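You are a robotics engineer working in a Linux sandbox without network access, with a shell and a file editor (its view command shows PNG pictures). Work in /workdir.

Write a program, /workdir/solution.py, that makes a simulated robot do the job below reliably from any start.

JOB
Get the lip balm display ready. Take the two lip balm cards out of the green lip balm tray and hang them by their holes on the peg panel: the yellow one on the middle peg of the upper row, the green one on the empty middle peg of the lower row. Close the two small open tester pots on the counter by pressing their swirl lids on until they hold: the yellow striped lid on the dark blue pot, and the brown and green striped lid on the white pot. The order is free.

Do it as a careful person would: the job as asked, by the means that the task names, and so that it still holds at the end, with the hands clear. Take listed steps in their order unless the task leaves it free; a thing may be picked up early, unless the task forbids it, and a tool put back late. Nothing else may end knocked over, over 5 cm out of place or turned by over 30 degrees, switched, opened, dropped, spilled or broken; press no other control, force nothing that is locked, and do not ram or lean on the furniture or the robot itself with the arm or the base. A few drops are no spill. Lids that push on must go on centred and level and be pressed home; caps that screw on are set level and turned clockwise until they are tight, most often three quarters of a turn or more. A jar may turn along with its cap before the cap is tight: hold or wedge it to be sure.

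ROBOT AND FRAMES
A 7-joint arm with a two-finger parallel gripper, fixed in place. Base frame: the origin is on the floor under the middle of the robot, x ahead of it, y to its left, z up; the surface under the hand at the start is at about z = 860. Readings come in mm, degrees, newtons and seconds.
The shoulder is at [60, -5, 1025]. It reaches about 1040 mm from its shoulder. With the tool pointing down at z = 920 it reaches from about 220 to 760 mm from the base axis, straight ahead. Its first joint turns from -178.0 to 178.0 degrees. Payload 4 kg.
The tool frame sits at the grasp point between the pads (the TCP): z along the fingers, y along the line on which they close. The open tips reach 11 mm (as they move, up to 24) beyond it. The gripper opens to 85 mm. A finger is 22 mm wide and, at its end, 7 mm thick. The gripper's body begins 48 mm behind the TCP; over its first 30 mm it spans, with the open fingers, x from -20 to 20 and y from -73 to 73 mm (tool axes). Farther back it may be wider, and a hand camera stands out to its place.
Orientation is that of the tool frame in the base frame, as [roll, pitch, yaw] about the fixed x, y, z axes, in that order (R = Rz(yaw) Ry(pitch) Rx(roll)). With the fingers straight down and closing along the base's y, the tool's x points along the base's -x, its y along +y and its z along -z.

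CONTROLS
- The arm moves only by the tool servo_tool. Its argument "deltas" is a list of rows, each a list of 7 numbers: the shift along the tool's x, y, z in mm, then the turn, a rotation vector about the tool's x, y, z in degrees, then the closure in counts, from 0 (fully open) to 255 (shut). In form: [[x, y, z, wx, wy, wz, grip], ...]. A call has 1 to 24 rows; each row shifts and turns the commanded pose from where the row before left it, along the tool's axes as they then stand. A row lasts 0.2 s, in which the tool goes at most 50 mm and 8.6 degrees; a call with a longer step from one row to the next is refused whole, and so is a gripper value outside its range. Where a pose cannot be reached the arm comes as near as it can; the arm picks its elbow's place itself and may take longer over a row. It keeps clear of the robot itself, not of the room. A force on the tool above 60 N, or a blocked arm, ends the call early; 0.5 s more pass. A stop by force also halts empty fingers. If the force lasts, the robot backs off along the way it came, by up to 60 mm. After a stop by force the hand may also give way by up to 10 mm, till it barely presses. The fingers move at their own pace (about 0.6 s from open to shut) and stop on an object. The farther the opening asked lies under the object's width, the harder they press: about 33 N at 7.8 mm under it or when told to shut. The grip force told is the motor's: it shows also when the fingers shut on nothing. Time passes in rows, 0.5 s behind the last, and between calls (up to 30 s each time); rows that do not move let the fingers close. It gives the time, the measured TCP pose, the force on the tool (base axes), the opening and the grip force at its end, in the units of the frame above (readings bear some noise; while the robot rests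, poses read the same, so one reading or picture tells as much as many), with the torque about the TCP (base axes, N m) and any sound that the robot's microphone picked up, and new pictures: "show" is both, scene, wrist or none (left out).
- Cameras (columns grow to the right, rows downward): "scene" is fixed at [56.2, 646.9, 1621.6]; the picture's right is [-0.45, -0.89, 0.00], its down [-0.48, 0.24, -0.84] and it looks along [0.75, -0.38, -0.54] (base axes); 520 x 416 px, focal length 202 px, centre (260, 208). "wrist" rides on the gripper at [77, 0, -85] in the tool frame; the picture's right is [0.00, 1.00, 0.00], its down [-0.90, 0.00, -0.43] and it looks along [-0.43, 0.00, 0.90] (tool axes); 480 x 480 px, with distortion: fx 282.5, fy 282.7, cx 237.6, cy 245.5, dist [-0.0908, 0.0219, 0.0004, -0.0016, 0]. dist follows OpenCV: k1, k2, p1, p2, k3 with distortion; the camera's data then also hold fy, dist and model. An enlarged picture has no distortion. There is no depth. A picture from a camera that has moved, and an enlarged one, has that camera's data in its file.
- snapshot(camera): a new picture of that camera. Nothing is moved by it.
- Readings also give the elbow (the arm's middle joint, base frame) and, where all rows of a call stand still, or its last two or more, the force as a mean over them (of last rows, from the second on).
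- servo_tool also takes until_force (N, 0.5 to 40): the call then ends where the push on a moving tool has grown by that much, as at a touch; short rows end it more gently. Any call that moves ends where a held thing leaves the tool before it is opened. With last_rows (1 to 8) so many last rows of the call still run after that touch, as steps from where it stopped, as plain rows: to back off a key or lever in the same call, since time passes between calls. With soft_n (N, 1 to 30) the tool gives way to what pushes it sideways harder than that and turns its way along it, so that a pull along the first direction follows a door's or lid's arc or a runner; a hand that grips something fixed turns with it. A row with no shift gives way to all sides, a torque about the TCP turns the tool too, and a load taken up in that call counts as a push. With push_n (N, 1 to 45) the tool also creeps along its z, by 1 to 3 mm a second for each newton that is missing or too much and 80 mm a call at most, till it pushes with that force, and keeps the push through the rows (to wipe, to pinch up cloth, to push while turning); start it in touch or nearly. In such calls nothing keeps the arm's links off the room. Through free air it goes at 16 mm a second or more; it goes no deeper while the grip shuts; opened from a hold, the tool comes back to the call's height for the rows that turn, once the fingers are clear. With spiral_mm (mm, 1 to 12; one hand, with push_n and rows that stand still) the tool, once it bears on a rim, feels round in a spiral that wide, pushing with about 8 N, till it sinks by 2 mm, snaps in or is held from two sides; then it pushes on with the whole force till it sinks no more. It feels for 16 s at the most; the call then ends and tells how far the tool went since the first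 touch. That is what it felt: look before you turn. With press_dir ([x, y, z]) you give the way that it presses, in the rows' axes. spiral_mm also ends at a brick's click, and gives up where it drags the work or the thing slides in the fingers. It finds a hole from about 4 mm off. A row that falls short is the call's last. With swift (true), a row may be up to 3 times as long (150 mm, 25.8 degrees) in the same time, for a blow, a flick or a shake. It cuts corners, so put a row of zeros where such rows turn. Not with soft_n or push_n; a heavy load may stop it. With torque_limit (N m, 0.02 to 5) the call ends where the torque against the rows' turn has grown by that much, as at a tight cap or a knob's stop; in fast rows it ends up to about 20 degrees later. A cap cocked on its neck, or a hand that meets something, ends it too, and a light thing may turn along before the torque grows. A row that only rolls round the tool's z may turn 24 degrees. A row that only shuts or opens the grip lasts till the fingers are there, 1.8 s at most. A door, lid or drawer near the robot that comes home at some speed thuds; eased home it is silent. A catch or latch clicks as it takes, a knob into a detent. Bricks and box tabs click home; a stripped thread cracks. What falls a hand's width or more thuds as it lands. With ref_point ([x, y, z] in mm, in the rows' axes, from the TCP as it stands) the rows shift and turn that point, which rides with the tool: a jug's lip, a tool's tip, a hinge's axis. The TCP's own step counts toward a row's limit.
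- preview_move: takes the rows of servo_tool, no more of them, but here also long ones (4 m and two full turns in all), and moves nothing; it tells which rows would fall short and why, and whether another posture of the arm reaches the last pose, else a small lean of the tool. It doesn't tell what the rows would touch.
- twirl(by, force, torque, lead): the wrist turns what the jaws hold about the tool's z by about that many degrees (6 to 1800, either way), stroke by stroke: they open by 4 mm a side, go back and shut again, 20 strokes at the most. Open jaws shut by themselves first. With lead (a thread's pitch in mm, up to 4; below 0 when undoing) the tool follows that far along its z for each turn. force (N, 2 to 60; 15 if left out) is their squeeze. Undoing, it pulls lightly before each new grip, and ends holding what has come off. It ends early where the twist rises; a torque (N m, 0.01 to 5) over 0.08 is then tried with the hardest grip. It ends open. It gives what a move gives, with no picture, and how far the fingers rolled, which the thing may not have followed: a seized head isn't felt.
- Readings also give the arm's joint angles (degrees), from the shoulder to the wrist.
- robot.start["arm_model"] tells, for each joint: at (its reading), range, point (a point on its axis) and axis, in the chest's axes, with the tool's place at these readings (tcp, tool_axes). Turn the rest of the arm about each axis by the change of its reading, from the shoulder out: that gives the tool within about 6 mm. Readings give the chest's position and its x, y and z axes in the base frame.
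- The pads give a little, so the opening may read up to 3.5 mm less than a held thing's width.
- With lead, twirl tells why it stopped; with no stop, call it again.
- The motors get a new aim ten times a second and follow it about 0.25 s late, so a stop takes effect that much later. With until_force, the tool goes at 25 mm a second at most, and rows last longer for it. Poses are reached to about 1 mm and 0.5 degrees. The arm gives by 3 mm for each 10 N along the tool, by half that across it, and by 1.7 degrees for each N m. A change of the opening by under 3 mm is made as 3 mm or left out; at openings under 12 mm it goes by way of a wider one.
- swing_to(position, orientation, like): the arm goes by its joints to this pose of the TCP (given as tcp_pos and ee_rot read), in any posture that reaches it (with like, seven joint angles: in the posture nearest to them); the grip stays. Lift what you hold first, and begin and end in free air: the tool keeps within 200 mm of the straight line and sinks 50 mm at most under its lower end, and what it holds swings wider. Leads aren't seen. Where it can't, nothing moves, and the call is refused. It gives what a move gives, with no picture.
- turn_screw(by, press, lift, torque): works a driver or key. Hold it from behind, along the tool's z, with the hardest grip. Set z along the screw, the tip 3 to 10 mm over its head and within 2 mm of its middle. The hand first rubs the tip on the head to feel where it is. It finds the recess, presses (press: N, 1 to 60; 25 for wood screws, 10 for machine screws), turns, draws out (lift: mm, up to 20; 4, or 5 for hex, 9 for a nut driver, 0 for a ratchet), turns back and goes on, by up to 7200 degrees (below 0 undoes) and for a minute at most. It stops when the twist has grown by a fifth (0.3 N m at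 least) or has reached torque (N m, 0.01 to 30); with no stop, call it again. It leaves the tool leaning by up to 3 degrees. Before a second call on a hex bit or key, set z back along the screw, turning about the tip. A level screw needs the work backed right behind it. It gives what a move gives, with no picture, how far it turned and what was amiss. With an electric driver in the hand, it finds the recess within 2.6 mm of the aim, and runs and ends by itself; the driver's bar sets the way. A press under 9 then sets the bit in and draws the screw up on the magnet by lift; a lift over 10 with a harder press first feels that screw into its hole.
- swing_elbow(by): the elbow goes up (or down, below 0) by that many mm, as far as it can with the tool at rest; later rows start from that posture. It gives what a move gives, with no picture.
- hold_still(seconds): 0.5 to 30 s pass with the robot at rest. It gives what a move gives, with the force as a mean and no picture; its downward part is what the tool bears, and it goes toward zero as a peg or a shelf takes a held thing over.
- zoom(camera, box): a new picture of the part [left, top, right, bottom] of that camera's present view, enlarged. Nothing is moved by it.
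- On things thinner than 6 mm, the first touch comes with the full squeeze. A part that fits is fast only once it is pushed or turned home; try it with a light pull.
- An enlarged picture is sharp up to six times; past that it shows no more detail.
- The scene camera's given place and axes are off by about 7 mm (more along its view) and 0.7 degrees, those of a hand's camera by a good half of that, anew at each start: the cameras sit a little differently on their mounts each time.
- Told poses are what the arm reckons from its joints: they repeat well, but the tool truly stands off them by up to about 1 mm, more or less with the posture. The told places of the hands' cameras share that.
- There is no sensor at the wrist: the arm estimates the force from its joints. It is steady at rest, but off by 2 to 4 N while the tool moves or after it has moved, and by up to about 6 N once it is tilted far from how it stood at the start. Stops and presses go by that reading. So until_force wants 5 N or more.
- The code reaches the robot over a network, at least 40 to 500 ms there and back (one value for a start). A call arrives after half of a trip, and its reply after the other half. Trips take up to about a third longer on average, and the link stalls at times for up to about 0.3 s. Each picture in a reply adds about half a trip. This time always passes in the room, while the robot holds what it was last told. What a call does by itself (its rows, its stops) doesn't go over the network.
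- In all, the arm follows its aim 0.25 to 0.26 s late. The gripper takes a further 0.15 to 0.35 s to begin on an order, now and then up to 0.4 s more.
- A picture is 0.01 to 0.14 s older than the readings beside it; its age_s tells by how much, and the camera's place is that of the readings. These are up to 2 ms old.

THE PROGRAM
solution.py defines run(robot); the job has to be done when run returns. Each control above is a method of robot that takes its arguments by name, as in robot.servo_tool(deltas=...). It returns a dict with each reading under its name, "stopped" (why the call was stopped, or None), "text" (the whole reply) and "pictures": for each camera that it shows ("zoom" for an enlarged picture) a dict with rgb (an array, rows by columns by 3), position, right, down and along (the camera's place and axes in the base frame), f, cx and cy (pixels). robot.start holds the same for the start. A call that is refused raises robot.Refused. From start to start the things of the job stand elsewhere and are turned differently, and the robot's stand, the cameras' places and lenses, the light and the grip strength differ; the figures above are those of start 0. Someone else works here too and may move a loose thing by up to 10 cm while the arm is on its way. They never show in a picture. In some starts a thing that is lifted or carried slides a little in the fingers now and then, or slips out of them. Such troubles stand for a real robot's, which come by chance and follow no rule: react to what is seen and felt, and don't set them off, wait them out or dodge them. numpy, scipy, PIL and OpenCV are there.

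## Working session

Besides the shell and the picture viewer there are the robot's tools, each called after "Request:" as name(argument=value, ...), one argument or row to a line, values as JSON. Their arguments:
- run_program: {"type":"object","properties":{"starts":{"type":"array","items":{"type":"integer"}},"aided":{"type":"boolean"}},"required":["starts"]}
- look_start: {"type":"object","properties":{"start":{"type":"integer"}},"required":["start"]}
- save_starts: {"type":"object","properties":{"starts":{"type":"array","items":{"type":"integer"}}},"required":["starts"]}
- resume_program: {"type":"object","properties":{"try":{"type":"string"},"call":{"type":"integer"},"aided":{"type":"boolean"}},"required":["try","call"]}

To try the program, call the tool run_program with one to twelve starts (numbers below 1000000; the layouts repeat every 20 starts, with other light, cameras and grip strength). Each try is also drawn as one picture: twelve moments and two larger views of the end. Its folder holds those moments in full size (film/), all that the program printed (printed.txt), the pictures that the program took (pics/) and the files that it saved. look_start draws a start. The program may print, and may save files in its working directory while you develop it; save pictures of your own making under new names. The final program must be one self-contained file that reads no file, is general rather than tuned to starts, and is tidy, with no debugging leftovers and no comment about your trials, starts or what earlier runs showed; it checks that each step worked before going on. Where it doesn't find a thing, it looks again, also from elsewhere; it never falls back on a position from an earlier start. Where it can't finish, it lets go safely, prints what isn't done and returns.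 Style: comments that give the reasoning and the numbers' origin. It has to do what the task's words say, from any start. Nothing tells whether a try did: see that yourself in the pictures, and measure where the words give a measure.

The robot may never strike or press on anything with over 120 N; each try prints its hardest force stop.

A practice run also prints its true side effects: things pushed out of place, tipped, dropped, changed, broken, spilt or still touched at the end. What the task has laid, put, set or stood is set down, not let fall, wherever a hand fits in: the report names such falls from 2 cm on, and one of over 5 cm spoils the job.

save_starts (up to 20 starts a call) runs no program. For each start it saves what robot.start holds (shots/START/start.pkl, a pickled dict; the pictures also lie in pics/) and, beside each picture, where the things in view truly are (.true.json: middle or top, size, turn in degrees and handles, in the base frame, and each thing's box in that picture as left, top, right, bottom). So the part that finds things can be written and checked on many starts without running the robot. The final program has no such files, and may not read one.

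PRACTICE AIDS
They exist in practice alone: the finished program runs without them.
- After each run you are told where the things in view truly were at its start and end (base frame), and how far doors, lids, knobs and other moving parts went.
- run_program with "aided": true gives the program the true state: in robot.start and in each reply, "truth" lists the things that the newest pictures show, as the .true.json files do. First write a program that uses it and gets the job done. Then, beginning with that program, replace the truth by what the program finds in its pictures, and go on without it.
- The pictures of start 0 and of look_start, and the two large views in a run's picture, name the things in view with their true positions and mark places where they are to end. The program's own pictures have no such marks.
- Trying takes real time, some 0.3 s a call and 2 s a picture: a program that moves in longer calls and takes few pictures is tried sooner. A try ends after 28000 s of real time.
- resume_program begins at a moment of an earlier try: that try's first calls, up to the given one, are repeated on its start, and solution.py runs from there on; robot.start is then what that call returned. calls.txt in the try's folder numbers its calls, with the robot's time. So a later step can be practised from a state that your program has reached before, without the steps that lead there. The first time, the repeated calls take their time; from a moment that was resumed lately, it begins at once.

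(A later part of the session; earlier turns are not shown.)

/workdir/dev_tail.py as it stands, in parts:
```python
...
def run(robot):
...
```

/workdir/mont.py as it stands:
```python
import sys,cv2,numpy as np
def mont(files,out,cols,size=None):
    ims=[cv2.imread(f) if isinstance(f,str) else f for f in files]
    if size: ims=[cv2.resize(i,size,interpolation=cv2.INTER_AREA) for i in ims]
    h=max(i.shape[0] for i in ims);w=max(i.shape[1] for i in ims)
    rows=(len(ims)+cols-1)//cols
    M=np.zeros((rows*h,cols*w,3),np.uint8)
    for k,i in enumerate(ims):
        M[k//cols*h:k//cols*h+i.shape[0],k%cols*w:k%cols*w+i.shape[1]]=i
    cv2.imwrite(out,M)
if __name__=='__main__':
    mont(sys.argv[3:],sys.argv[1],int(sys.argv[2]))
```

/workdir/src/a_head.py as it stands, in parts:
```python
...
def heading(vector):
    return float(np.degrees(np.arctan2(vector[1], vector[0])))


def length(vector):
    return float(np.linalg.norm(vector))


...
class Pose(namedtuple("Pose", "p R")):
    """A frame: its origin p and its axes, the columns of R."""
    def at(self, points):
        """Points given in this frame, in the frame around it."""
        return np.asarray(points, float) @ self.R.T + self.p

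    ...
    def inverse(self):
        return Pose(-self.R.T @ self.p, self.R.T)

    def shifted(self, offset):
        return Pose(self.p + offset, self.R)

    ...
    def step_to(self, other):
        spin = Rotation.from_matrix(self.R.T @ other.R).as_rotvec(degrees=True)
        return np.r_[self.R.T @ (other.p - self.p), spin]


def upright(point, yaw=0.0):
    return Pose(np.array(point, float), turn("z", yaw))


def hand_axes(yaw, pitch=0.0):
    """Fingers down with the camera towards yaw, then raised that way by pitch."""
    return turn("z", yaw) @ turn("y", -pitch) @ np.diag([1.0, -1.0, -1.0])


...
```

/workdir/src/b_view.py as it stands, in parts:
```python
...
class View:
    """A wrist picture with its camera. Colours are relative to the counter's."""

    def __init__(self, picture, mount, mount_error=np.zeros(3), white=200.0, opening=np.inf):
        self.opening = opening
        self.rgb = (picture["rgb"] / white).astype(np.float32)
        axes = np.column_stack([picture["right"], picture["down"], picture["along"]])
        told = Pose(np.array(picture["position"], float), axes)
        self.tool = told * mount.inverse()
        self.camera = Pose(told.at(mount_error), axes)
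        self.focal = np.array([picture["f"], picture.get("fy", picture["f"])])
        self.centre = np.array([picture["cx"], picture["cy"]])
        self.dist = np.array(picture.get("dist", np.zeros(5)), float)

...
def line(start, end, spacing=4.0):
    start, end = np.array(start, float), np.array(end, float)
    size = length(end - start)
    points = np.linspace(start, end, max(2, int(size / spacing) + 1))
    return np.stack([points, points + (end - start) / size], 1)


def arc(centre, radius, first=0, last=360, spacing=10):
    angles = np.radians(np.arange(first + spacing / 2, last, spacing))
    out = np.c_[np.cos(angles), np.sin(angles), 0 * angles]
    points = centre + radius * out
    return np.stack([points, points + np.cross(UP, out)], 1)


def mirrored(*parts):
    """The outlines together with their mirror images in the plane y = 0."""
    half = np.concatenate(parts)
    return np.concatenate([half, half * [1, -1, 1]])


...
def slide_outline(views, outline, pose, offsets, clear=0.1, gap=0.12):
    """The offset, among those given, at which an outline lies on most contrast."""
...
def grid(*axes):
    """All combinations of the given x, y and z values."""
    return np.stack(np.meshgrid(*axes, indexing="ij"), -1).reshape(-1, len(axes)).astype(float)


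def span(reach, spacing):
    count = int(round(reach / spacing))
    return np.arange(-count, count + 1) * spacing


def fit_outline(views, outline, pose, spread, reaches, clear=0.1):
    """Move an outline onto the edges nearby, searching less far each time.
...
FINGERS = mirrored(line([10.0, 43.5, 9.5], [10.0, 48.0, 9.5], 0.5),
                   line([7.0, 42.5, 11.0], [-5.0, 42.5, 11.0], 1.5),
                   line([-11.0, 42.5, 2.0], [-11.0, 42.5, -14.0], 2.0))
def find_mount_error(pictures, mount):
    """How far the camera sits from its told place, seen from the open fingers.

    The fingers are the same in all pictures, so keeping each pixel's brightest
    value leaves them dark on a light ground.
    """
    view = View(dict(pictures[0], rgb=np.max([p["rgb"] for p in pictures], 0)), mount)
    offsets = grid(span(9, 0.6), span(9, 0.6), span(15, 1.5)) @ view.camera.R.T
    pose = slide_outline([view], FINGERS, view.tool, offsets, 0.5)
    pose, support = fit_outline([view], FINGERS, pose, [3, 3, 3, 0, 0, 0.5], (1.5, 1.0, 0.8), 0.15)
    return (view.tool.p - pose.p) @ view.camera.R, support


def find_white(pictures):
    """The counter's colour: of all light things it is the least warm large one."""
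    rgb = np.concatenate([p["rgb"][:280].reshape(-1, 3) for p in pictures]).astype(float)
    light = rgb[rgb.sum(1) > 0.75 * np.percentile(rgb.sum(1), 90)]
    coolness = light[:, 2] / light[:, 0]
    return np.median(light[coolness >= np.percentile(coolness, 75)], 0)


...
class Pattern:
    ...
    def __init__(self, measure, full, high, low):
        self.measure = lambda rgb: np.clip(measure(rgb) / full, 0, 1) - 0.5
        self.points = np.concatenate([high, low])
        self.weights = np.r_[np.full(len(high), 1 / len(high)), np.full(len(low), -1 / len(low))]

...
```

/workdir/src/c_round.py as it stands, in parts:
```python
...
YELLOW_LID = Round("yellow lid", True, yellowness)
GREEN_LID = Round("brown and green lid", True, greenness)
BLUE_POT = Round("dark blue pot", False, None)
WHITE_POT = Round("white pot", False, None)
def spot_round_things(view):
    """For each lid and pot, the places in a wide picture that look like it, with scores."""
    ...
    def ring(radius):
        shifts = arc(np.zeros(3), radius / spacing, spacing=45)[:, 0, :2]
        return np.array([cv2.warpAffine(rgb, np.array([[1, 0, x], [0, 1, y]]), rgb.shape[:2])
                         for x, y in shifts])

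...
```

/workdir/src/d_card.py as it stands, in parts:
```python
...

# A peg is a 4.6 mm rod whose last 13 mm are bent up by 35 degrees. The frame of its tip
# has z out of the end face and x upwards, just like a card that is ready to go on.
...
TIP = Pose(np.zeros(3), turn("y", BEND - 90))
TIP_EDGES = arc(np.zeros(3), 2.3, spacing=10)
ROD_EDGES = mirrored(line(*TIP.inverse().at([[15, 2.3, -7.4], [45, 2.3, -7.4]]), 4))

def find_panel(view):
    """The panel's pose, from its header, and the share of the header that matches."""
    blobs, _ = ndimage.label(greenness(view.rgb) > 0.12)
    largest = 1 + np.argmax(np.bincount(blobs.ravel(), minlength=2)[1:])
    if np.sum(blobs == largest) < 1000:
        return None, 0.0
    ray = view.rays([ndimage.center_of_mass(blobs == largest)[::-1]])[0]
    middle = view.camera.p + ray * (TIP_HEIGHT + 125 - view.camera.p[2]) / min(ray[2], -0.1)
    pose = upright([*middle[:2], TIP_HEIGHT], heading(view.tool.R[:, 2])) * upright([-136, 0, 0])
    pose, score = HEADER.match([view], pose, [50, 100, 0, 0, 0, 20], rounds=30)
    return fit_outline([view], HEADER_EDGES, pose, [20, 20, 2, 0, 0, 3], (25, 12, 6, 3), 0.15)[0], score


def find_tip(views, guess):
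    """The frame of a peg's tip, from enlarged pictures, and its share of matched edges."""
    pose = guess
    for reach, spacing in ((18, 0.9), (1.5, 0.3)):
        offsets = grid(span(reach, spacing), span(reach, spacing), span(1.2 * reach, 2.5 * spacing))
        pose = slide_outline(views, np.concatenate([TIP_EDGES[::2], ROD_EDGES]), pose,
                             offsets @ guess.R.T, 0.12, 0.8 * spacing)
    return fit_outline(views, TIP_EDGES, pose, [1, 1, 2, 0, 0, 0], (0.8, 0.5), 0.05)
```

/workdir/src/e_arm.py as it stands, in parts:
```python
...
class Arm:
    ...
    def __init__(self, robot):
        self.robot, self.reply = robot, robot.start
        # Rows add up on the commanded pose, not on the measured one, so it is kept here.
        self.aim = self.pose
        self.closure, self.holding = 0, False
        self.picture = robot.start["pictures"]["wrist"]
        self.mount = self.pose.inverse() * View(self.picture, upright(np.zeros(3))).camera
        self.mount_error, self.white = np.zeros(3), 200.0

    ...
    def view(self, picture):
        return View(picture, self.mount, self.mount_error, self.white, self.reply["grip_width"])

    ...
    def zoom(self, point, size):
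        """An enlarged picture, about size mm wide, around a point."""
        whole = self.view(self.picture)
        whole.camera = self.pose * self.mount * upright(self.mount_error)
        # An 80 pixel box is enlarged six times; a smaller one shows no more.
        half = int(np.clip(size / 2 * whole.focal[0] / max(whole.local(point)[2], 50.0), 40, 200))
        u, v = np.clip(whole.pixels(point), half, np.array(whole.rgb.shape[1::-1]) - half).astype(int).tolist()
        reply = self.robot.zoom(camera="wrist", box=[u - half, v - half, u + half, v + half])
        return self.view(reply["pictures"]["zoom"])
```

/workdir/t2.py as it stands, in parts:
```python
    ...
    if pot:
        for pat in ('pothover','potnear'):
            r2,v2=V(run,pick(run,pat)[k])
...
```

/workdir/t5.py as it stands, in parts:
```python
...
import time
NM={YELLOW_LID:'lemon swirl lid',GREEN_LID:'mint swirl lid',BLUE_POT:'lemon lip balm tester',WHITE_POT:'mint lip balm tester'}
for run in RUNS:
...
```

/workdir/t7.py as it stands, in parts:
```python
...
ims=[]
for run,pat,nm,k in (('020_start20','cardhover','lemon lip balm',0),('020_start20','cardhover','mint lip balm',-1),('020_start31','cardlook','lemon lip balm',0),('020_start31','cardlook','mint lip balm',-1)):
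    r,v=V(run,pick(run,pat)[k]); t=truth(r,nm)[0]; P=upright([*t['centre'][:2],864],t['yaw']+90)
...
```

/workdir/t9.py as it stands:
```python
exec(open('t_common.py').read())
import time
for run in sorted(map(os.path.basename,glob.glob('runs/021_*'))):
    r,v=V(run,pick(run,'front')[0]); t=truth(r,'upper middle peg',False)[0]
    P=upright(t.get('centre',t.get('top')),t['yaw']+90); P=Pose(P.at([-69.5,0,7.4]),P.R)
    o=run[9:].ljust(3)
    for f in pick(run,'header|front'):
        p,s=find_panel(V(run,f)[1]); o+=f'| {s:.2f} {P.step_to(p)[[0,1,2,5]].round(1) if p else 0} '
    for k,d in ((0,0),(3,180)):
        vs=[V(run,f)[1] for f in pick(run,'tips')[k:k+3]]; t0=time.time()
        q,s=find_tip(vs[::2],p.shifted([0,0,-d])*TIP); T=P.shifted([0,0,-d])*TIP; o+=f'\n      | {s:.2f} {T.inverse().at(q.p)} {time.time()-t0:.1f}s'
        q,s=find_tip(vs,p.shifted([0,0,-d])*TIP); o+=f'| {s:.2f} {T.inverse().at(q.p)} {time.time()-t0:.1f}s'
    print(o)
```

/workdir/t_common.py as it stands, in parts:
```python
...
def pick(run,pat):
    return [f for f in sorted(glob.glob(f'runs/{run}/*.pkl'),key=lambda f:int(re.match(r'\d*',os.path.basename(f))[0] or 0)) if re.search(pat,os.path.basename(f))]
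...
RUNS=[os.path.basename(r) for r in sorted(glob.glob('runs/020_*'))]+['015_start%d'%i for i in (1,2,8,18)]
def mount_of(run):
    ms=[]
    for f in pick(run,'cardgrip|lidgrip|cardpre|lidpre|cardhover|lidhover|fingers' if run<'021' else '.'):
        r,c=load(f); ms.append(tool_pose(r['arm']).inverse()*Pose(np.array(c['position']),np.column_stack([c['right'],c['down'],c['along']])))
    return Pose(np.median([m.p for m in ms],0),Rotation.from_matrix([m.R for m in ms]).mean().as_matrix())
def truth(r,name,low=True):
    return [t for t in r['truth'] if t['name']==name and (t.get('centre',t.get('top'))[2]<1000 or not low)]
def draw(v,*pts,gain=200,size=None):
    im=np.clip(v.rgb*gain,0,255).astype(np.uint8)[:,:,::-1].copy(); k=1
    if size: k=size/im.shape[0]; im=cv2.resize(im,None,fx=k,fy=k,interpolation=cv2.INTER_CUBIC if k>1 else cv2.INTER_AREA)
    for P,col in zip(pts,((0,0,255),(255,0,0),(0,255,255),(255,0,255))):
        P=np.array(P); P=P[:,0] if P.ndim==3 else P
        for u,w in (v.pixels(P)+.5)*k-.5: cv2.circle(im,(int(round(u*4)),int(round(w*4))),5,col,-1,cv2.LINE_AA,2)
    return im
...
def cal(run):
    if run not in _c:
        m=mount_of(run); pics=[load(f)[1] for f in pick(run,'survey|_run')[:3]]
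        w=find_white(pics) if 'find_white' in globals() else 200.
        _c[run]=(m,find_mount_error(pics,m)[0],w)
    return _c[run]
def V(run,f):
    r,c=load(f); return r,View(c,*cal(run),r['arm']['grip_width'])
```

View /workdir/v/a.png

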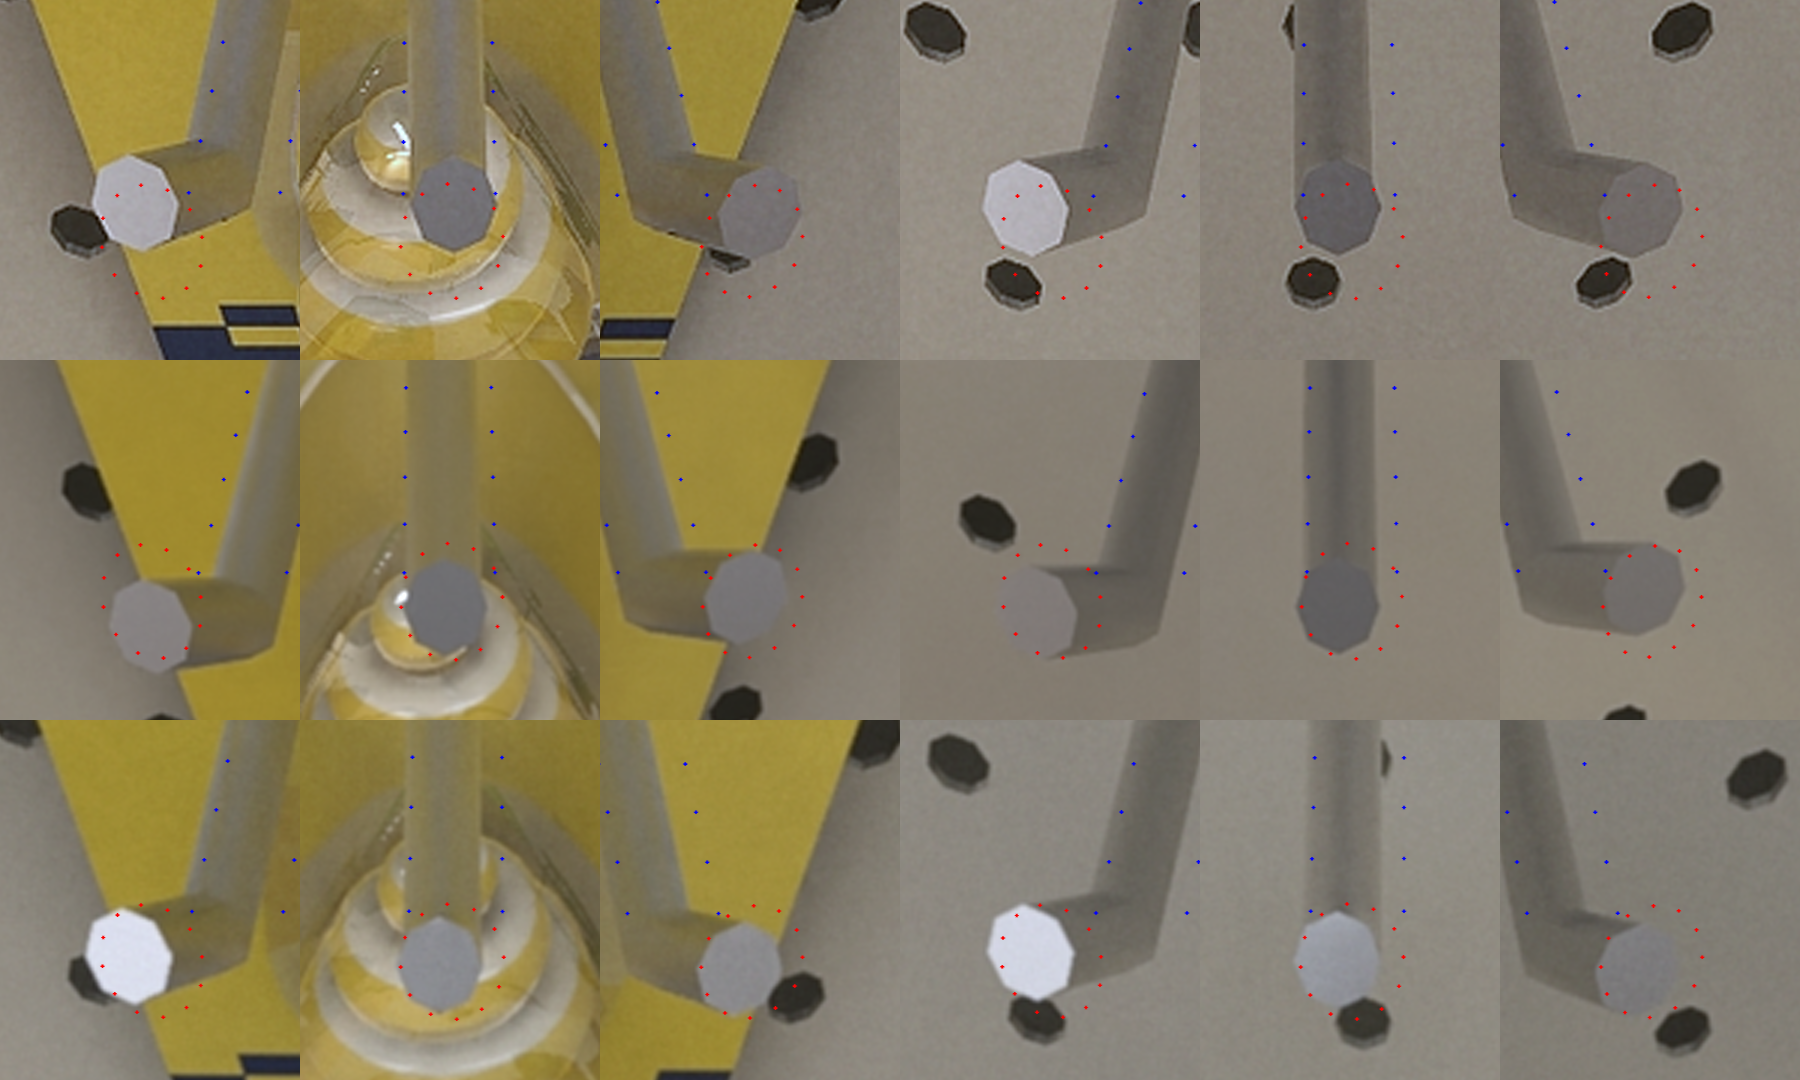

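```bash
cd /workdir && python - <<'E'
s=open('src/a_head.py').read()
s=s.replace('''def hand_axes(''','''ORIGIN = upright([0, 0, 0])


def hand_axes(''')
open('src/a_head.py','w').write(s)
s=open('src/b_view.py').read()
s=s.replace("def __init__(self, picture, mount, mount_error=np.zeros(3), white=200.0, opening=np.inf):","def __init__(self, picture, mount=ORIGIN, mount_error=ORIGIN, white=200.0, opening=np.inf):")
s=s.replace("self.camera = Pose(told.at(mount_error), axes)","self.camera = told * mount_error")
a=s.index("    offsets = grid(span(9, 0.6)"); b=s.index("def find_white")
s=s[:a]+'''    fingers = mount.inverse().at(FINGERS)
    offsets = grid(span(9, 0.6), span(9, 0.6), span(15, 1.5)) @ view.camera.R.T
    pose = slide_outline([view], fingers, view.camera, offsets, 0.5)
    pose, support = fit_outline([view], fingers, pose, [3, 3, 3, 0, 0, 1], (1.5, 1.0, 0.8), 0.15)
    return pose.inverse() * view.camera if support > 0.5 else ORIGIN


'''+s[b:]
s=s.replace("How far the camera sits from its told place, seen","How the camera is shifted and rolled on its mount, seen")
open('src/b_view.py','w').write(s)
s=open('src/e_arm.py').read()
s=s.replace("View(self.picture, upright(np.zeros(3))).camera","View(self.picture).camera").replace("self.mount_error, self.white = np.zeros(3), 200.0","self.mount_error, self.white = ORIGIN, 200.0").replace("upright(self.mount_error)","self.mount_error")
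open('src/e_arm.py','w').write(s)
s=open('src/d_card.py').read()
s=s.replace("A peg is a 4.6 mm rod","A peg is a 4 mm rod")
a=s.index("TIP_EDGES = "); b=s.index("def find_panel")
s=s[:a]+'''TIP_EDGES = np.concatenate([arc(np.zeros(3), 1.92, spacing=15),
                            line([1.9, 0, -3], [1.9, 0, -8], 2), line([-1.9, 0, -3], [-1.9, 0, -11], 2),
                            mirrored(line(*TIP.inverse().at([[17, 1.9, -7.4], [40, 1.9, -7.4]]), 4))])


'''+s[b:]
s=s.replace('''np.concatenate([TIP_EDGES[::2], ROD_EDGES]), pose,
                             offsets @ guess.R.T, 0.12, 0.8 * spacing)''','''TIP_EDGES, pose, offsets @ guess.R.T, 0.08, 0.7 * spacing)''').replace("(0.8, 0.5), 0.05)","(1.0, 0.7), 0.04)")
open('src/d_card.py','w').write(s)
s=open('t_common.py').read()
s=s.replace("find_mount_error(pics,m)[0]","find_mount_error(pics,m)")
open('t_common.py','w').write(s)
s=open('t9.py').read()
s=s.replace("o=run[9:].ljust(3)","o=run[9:].ljust(3)+str(ORIGIN.step_to(cal(run)[1]))")
open('t9.py','w').write(s)
E
python t9.py; python t3.py | tail -1
```

```text
20 [-1.83 -3.12 -2.57  0.   -0.    0.3 ]| 0.92 [25.1 -3.5 -1.3 -1. ] | 0.00 0 | 1.00 [ 1.8 16.8  5.3 -1.9] 
      | 0.44 [  2.43   4.83 -17.11] 0.5s| 0.59 [-1.48  1.   -9.77] 1.1s
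      | 0.49 [ 1.68  1.36 -2.61] 0.4s| 0.47 [1.21 0.49 0.73] 1.0s
22 [-0.18  3.14  2.55  0.    0.   -0.26]| 0.17 [-55.6 229.2   0.   80.6] | 0.95 [ 1.6  0.9  2.2 -0. ] | 1.00 [ 1.7 -0.9  2.2  0.3] 
      | 0.72 [-0.43  0.62 -0.84] 0.4s| 0.69 [-0.39  0.58 -0.9 ] 1.0s
      | 0.74 [-0.37  0.25 -0.03] 0.4s| 0.72 [-0.41  0.16 -0.11] 1.1s
23 [-0.86 -4.33 -2.26 -0.    0.    0.54]| 1.00 [-1.1  8.2  0.4 -1.1] | 0.00 0 | 1.00 [ 1.7  2.5  0.8 -0.2] 
      | 0.72 [-0.32 -0.2  -0.68] 0.4s| 0.70 [-0.24 -0.09 -0.98] 1.0s
      | 0.62 [ 0.17  0.18 -0.82] 0.4s| 0.61 [-0.08 -0.01 -0.07] 1.0s
24 [ 1.51 -1.34 -7.57 -0.   -0.    0.12]| 1.00 [-2.5 16.4  2.3 -1.5] | 0.25 [118.   27.9   1.2 -19.4] | 1.00 [ 0.8 13.7  0.5 -1.2] 
      | 0.42 [0.05 0.69 1.28] 0.5s| 0.49 [-0.    0.68  1.31] 1.1s
      | 0.58 [ 0.42  1.37 -1.95] 0.4s| 0.47 [0.22 0.64 0.72] 1.0s
25 [-1.29 -3.29 -1.92 -0.    0.    0.2 ]| 0.81 [-17.    6.7  10.3  -0. ] | 0.00 0 | 1.00 [ 3.  -5.7  2.6  0.4] 
      | 0.69 [ 0.17 -0.82 -1.09] 0.5s| 0.67 [ 0.15 -0.74 -0.99] 1.1s
      | 0.69 [ 0.09 -0.95 -0.29] 0.4s| 0.66 [ 0.15 -1.11 -0.85] 1.1s
28 [-1.11 -3.8  -4.28 -0.   -0.   -0.03]| 0.26 [155.3 -22.9   0.5  27.3] | 1.00 [ 0.8 10.8  2.7 -1.2] | 1.00 [ 3.1  2.8  2.9 -0.1] 
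      | 0.78 [-0.1   0.81 -0.54] 0.4s| 0.73 [-0.11  0.72 -0.41] 1.1s
      | 0.65 [ 0.03  0.61 -1.  ] 0.4s| 0.73 [-0.19  0.49 -0.57] 1.1s
37 [ 3.3   0.67  5.43 -0.   -0.    0.54]| 1.00 [ 2.4 -0.1  1.  -0.2] | 0.23 [ 78.8  11.5   0.9 -16. ] | 1.00 [ 2.3 -1.6  1.5 -0. ] 
      | 0.80 [-0.02 -0.28 -1.04] 0.6s| 0.62 [ 0.07 -0.26 -1.15] 1.2s
      | 0.73 [ 0.06 -0.32 -0.99] 0.5s| 0.73 [ 0.13 -0.37 -1.12] 1.2s
38 [-0.94  0.13  5.35  0.    0.    0.43]| 0.87 [ 32.1 -16.9  -7.5   0.6] | 0.00 0 | 1.00 [ 1.7 -5.9  2.4  0.5] 
      | 0.57 [-0.02 -0.79 -1.46] 0.5s| 0.57 [-0.14 -0.61 -0.84] 1.1s
      | 0.62 [ 0.31 -0.43 -0.83] 0.4s| 0.55 [ 0.2  -0.34 -0.51] 1.0sTraceback (most recent call last):
  File "/workdir/t3.py", line 12, in <module>
    P,s=fit_outline([v],LID,P,[2,2,0,0,0,0],(1,.6),.08,False); e=(P.R.T@(P.p-C))[:2]; E.append(e); o+=f'{e} {s:.1f} '
        ~~~~~~~~~~~^^^^^^^^^^^^^^^^^^^^^^^^^^^^^^^^^^^^^^^^^^
TypeError: fit_outline() takes from 5 to 6 positional arguments but 7 were given
```

```bash
cd /workdir && python - <<'E'
s=open('src/d_card.py').read()
s=s.replace("[20, 20, 2, 0, 0, 3]","[20, 20, 0, 0, 0, 3]")
s=s[:s.index("def find_tip")]+'''def find_tip(views, guess):
    """The frame of a peg's tip, from enlarged pictures, and its share of matched edges.

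    The guess is the panel's frame at the tip. The camera's aim is off by up to a degree,
    so each picture is fitted by itself and the lines of sight are then crossed.
    """
    offsets = grid(span(16, 2), span(22, 1), span(7, 1)) @ guess.R.T
    rough = slide_outline(views, TIP_EDGES, guess * TIP, offsets, 0.08, 1.0)
    nearby = grid(span(2, 0.25), span(2, 0.25), [0]) @ rough.R.T
    weight, moment, supports = np.zeros((3, 3)), np.zeros(3), []
    for view in views:
        pose = slide_outline([view], TIP_EDGES, rough, nearby, 0.08, 0.25)
        pose, support = fit_outline([view], TIP_EDGES, pose, [1, 1, 0, 0, 0, 0], (0.7, 0.6), 0.04)
        sight = (pose.p - view.camera.p) / length(pose.p - view.camera.p)
        sideways = np.eye(3) - np.outer(sight, sight)
        weight, moment = weight + sideways, moment + sideways @ pose.p
        supports.append(support)
    return Pose(np.linalg.solve(weight, moment), rough.R), min(supports)
'''
open('src/d_card.py','w').write(s)
s=open('t9.py').read()
s=s.replace("p.shifted([0,0,-d])*TIP)","p.shifted([0,0,-d]))").replace("\\n      |","  |").replace("'header|front'","'front'").replace("+str(ORIGIN.step_to(cal(run)[1]))","").replace(" {time.time()-t0:.1f}s","")
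open('t9.py','w').write(s)
E
python t9.py
```

```text
20 | 1.00 [ 1.9 10.4  0.  -1. ]   | 0.39 [ 1.23 -0.1   1.08]| 0.39 [ 1.3  -0.1   1.09]  | 0.66 [1.23 0.46 0.57]| 0.52 [1.22 0.49 0.57]
22 | 1.00 [ 1.7  8.2  0.  -1. ]   | 0.59 [-0.42  0.72 -0.56]| 0.61 [-0.41  0.64 -0.47]  | 0.66 [-0.37  0.3   0.37]| 0.55 [-0.43  0.3   0.36]
23 | 1.00 [ 1.8  3.5  0.  -0.3]   | 0.50 [-0.56 -0.19 -0.6 ]| 0.50 [-0.45 -0.1  -0.58]  | 0.59 [-0.06  0.08 -0.33]| 0.59 [-0.11  0.02 -0.33]
24 | 1.00 [ 0.8 15.2  0.  -1.4]   | 0.48 [0.01 0.62 1.26]| 0.48 [-0.01  0.52  1.26]  | 0.48 [ 0.32  1.4  -2.17]| 0.52 [ 0.27  1.09 -2.09]
25 | 1.00 [ 3.  -2.5  0.  -0. ]   | 0.68 [ 0.15 -0.75 -1.18]| 0.68 [ 0.12 -0.69 -1.26]  | 0.70 [ 0.05 -0.9  -0.54]| 0.70 [ 0.06 -0.98 -0.53]
28 | 1.00 [ 3.   8.   0.  -0.8]   | 0.39 [-0.09  0.87 -0.35]| 0.36 [-0.09  0.81 -0.41]  | 0.39 [-0.17  0.67 -0.76]| 0.39 [-0.18  0.59 -0.75]
37 | 1.00 [ 2.3  5.9  0.  -1. ]   | 0.68 [-0.03 -0.25 -0.8 ]| 0.61 [ 0.09 -0.12 -0.81]  | 0.61 [ 0.05 -0.32 -0.67]| 0.59 [ 0.11 -0.28 -0.67]
38 | 1.00 [ 1.7  6.5  0.  -1.2]   | 0.64 [-0.35 -0.36 -0.25]| 0.41 [-0.33 -0.25 -0.25]  | 0.50 [0.06 0.02 0.46]| 0.43 [ 0.13  0.31 -0.73]
```

```bash
cd /workdir && cat >> src/c_round.py <<'E'

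# Their frames stand on the counter, x towards the camera, which sees the near half of
# each ring. A lid is widest 2.3 mm over its rim. A pot's rings are its foot, its
# shoulder, its neck and the balm in it.
LID_EDGES = arc([0, 0, 2.3], 16.1, -100, 100, 5)
POT_WALL = np.concatenate([arc([0, 0, 0.3], 15.9, -80, 80, 5), arc([0, 0, 8.0], 15.9, -100, 100, 5)])
POT_EDGES = np.concatenate([POT_WALL, arc([0, 0, 12.1], 12.5), arc([0, 0, 12.3], 11.0)])


def fit_round(view, edges, place, reach):
    """Where a lid or pot stands within reach of a place, and its share of matched edges."""
    pose = upright(place, heading(view.camera.p - place))
    for far, spacing in ((reach, 0.8), (1.2, 0.3)):
        offsets = grid(span(far, spacing), span(far, spacing), [0])
        pose = slide_outline([view], edges, pose, offsets, 0.15, 0.6 * spacing)
    pose, support = fit_outline([view], edges, pose, [2, 2, 0, 0, 0, 0], (1.0, 0.6), 0.04)
    return pose.p, support
E
cat > t3.py <<'E'
exec(open('t_common.py').read())
ims=[]
for run in RUNS:
  o=run[4:].ljust(8)
  for nm,k,kind in (('lemon swirl lid',0,YELLOW_LID),('mint swirl lid',-1,GREEN_LID),('lemon lip balm tester',0,BLUE_POT),('mint lip balm tester',-1,WHITE_POT)):
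    o+='\n   '+nm[:10]
    r,v=V(run,pick(run,'look_'+nm.replace(' ',''))[0]); C=np.array(truth(r,nm)[0]['centre']); C[2]=860
    l=spot_round_things(v)[kind]; o+=' '+' '.join('%.2f/%d'%(s,length(p-C)) for s,p in l[:2])
    for pat,reach in ((('lookz_'+nm.replace(' ',''),12),('lidhover',5),('lidpre',3)) if kind.is_lid else (('lookz_'+nm.replace(' ',''),12),('pothover',5),('potnear',3))):
        f=pick(run,pat)[0 if 'look' in pat else k]; r,v=V(run,f)
        if not truth(r,nm) or truth(r,nm)[0]['tilt']>3: continue
        C=np.array(truth(r,nm)[0]['centre']); C[2]=860; E=LID_EDGES if kind.is_lid else POT_WALL if pat=='potnear' else POT_EDGES
        p,s=fit_round(v,E,C+[reach*.5,-reach*.4,0],reach); o+=f' | {(p-C)[:2].round(1)} {s:.2f}'
        if run in('020_start31',): ims.append(draw(v,upright(p,heading(v.camera.p-p)).at(E[::2])))
  if run in RUNS[::2]: print(o)
mont(ims,'v/a.png',6,(320,320))
E
python t3.py
```

```text
start20 
   lemon swir 0.13/6 | [0.4 1.1] 0.78 | [0.4 0.8] 0.75 | [0.2 0.5] 0.78
   mint swirl 0.14/0 0.05/169 | [ 0.7 -0. ] 1.00 | [ 0.1 -0.2] 1.00 | [ 0.2 -0.3] 0.78
   lemon lip  0.44/1 | [0.3 0.8] 0.92 | [0.2 0.7] 0.83 | [0.3 0.5] 0.89
   mint lip b 0.12/2 0.01/118 | [0.7 0.2] 0.95 | [ 0.4 -0.1] 0.79 | [ 0.7 -0.1] 0.91
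start25 
   lemon swir 0.09/6 | [ 0.4 -0.8] 1.00 | [ 0.7 -0.5] 1.00 | [ 0.9 -0.2] 0.90
   mint swirl 0.18/0 0.02/142 | [-0.  -0.9] 0.93 | [-0.1 -0.8] 1.00 | [-0.2 -0.5] 0.80
   lemon lip  0.47/2 | [ 0.3 -0.7] 0.92 | [ 0.6 -0.5] 0.83 | [ 0.4 -0.4] 0.90
   mint lip b 0.10/1 0.02/149 | [ 1.1 -0.4] 0.95 | [ 0.5 -0.5] 0.77 | [ 0.6 -0.4] 0.97
start29 
   lemon swir 0.14/4 | [-0.6  0.7] 0.80 | [-0.6  0.5] 0.80 | [-0.8  0.5] 0.88
   mint swirl 0.16/0 0.05/90 | [-0.   0.3] 1.00 | [-0.2  0.3] 1.00 | [-0.3  0.3] 0.85
   lemon lip  0.54/0 0.08/119 | [-0.9  0.4] 0.97 | [-1.1  0.5] 0.84 | [-0.9  0.3] 0.77
   mint lip b 0.11/0 0.02/173 | [-0.   0.4] 0.94 | [-0.1  0.2] 0.74 | [-0.2  0.3] 0.92
start30 
   lemon swir 0.13/4 | [0.1 0.6] 0.85 | [-0.1  0.2] 0.88 | [-0.2  0.2] 0.93
   mint swirl 0.15/0 0.04/150 | [0.6 0.2] 1.00 | [ 0.  -0.1] 1.00 | [-0.  -0.1] 0.93
   lemon lip  0.56/0 0.08/119 | [0.3 0.5] 0.92 | [-0.2  0.4] 0.79 | [-0.3  0.2] 0.92
   mint lip b 0.13/0 0.02/189 | [-0.   0.5] 0.96 | [-0.1  0.2] 0.81 | [ 0.1 -0.2] 0.93
start32 
   lemon swir 0.18/4 | [0.5 0.3] 0.90 | [0.5 0. ] 0.88 | [-0.1  0.2] 0.93
   mint swirl 0.18/1 0.07/97 | [ 0.3 -0.5] 0.95
   lemon lip  0.58/3 0.07/70 | [ 0.4 -0.1] 0.94 | [ 0.1 -0.1] 0.83 | [-0.2 -0.2] 0.91
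   mint lip b 0.13/1 0.02/39 | [0.8 0.1] 0.97 | [ 0.6 -0.2] 0.88 | [ 0.2 -0. ] 0.97
start1  
   lemon swir 0.12/4 | [-0.   0.3] 0.85 | [-0.4  0. ] 0.85 | [ 0.1 -0.3] 0.93
   mint swirl 0.15/0 0.05/184 | [-0.2  0.4] 1.00 | [-0.4 -0.3] 1.00 | [-0.3  0.1] 0.93
   lemon lip  0.56/2 0.05/152 | [-0.1  0.1] 0.92 | [-0.5  0.2] 0.81 | [-0.2 -0.1] 0.92
   mint lip b 0.11/0 0.02/195 | [-0.3  0.2] 0.97 | [-0.4  0.3] 0.74 | [-0.5  0.2] 0.94
start8  
   lemon swir 0.15/4 0.00/56 | [-0.3  0.2] 0.85 | [-0.6  0. ] 0.82 | [-0.1 -0.1] 0.93
   mint swirl 0.19/2 0.08/152 | [-1.4  0.8] 1.00 | [-1.3  0.6] 1.00 | [-0.8  0.4] 0.93
   lemon lip  0.46/1 0.05/113 | [-0.8  0. ] 0.90 | [-0.6  0.1] 0.83 | [-0.6  0.1] 0.92
   mint lip b 0.11/0 | [-0.4  0.2] 0.99 | [-0.2  0.1] 0.79 | [-0.3 -0. ] 0.94
```

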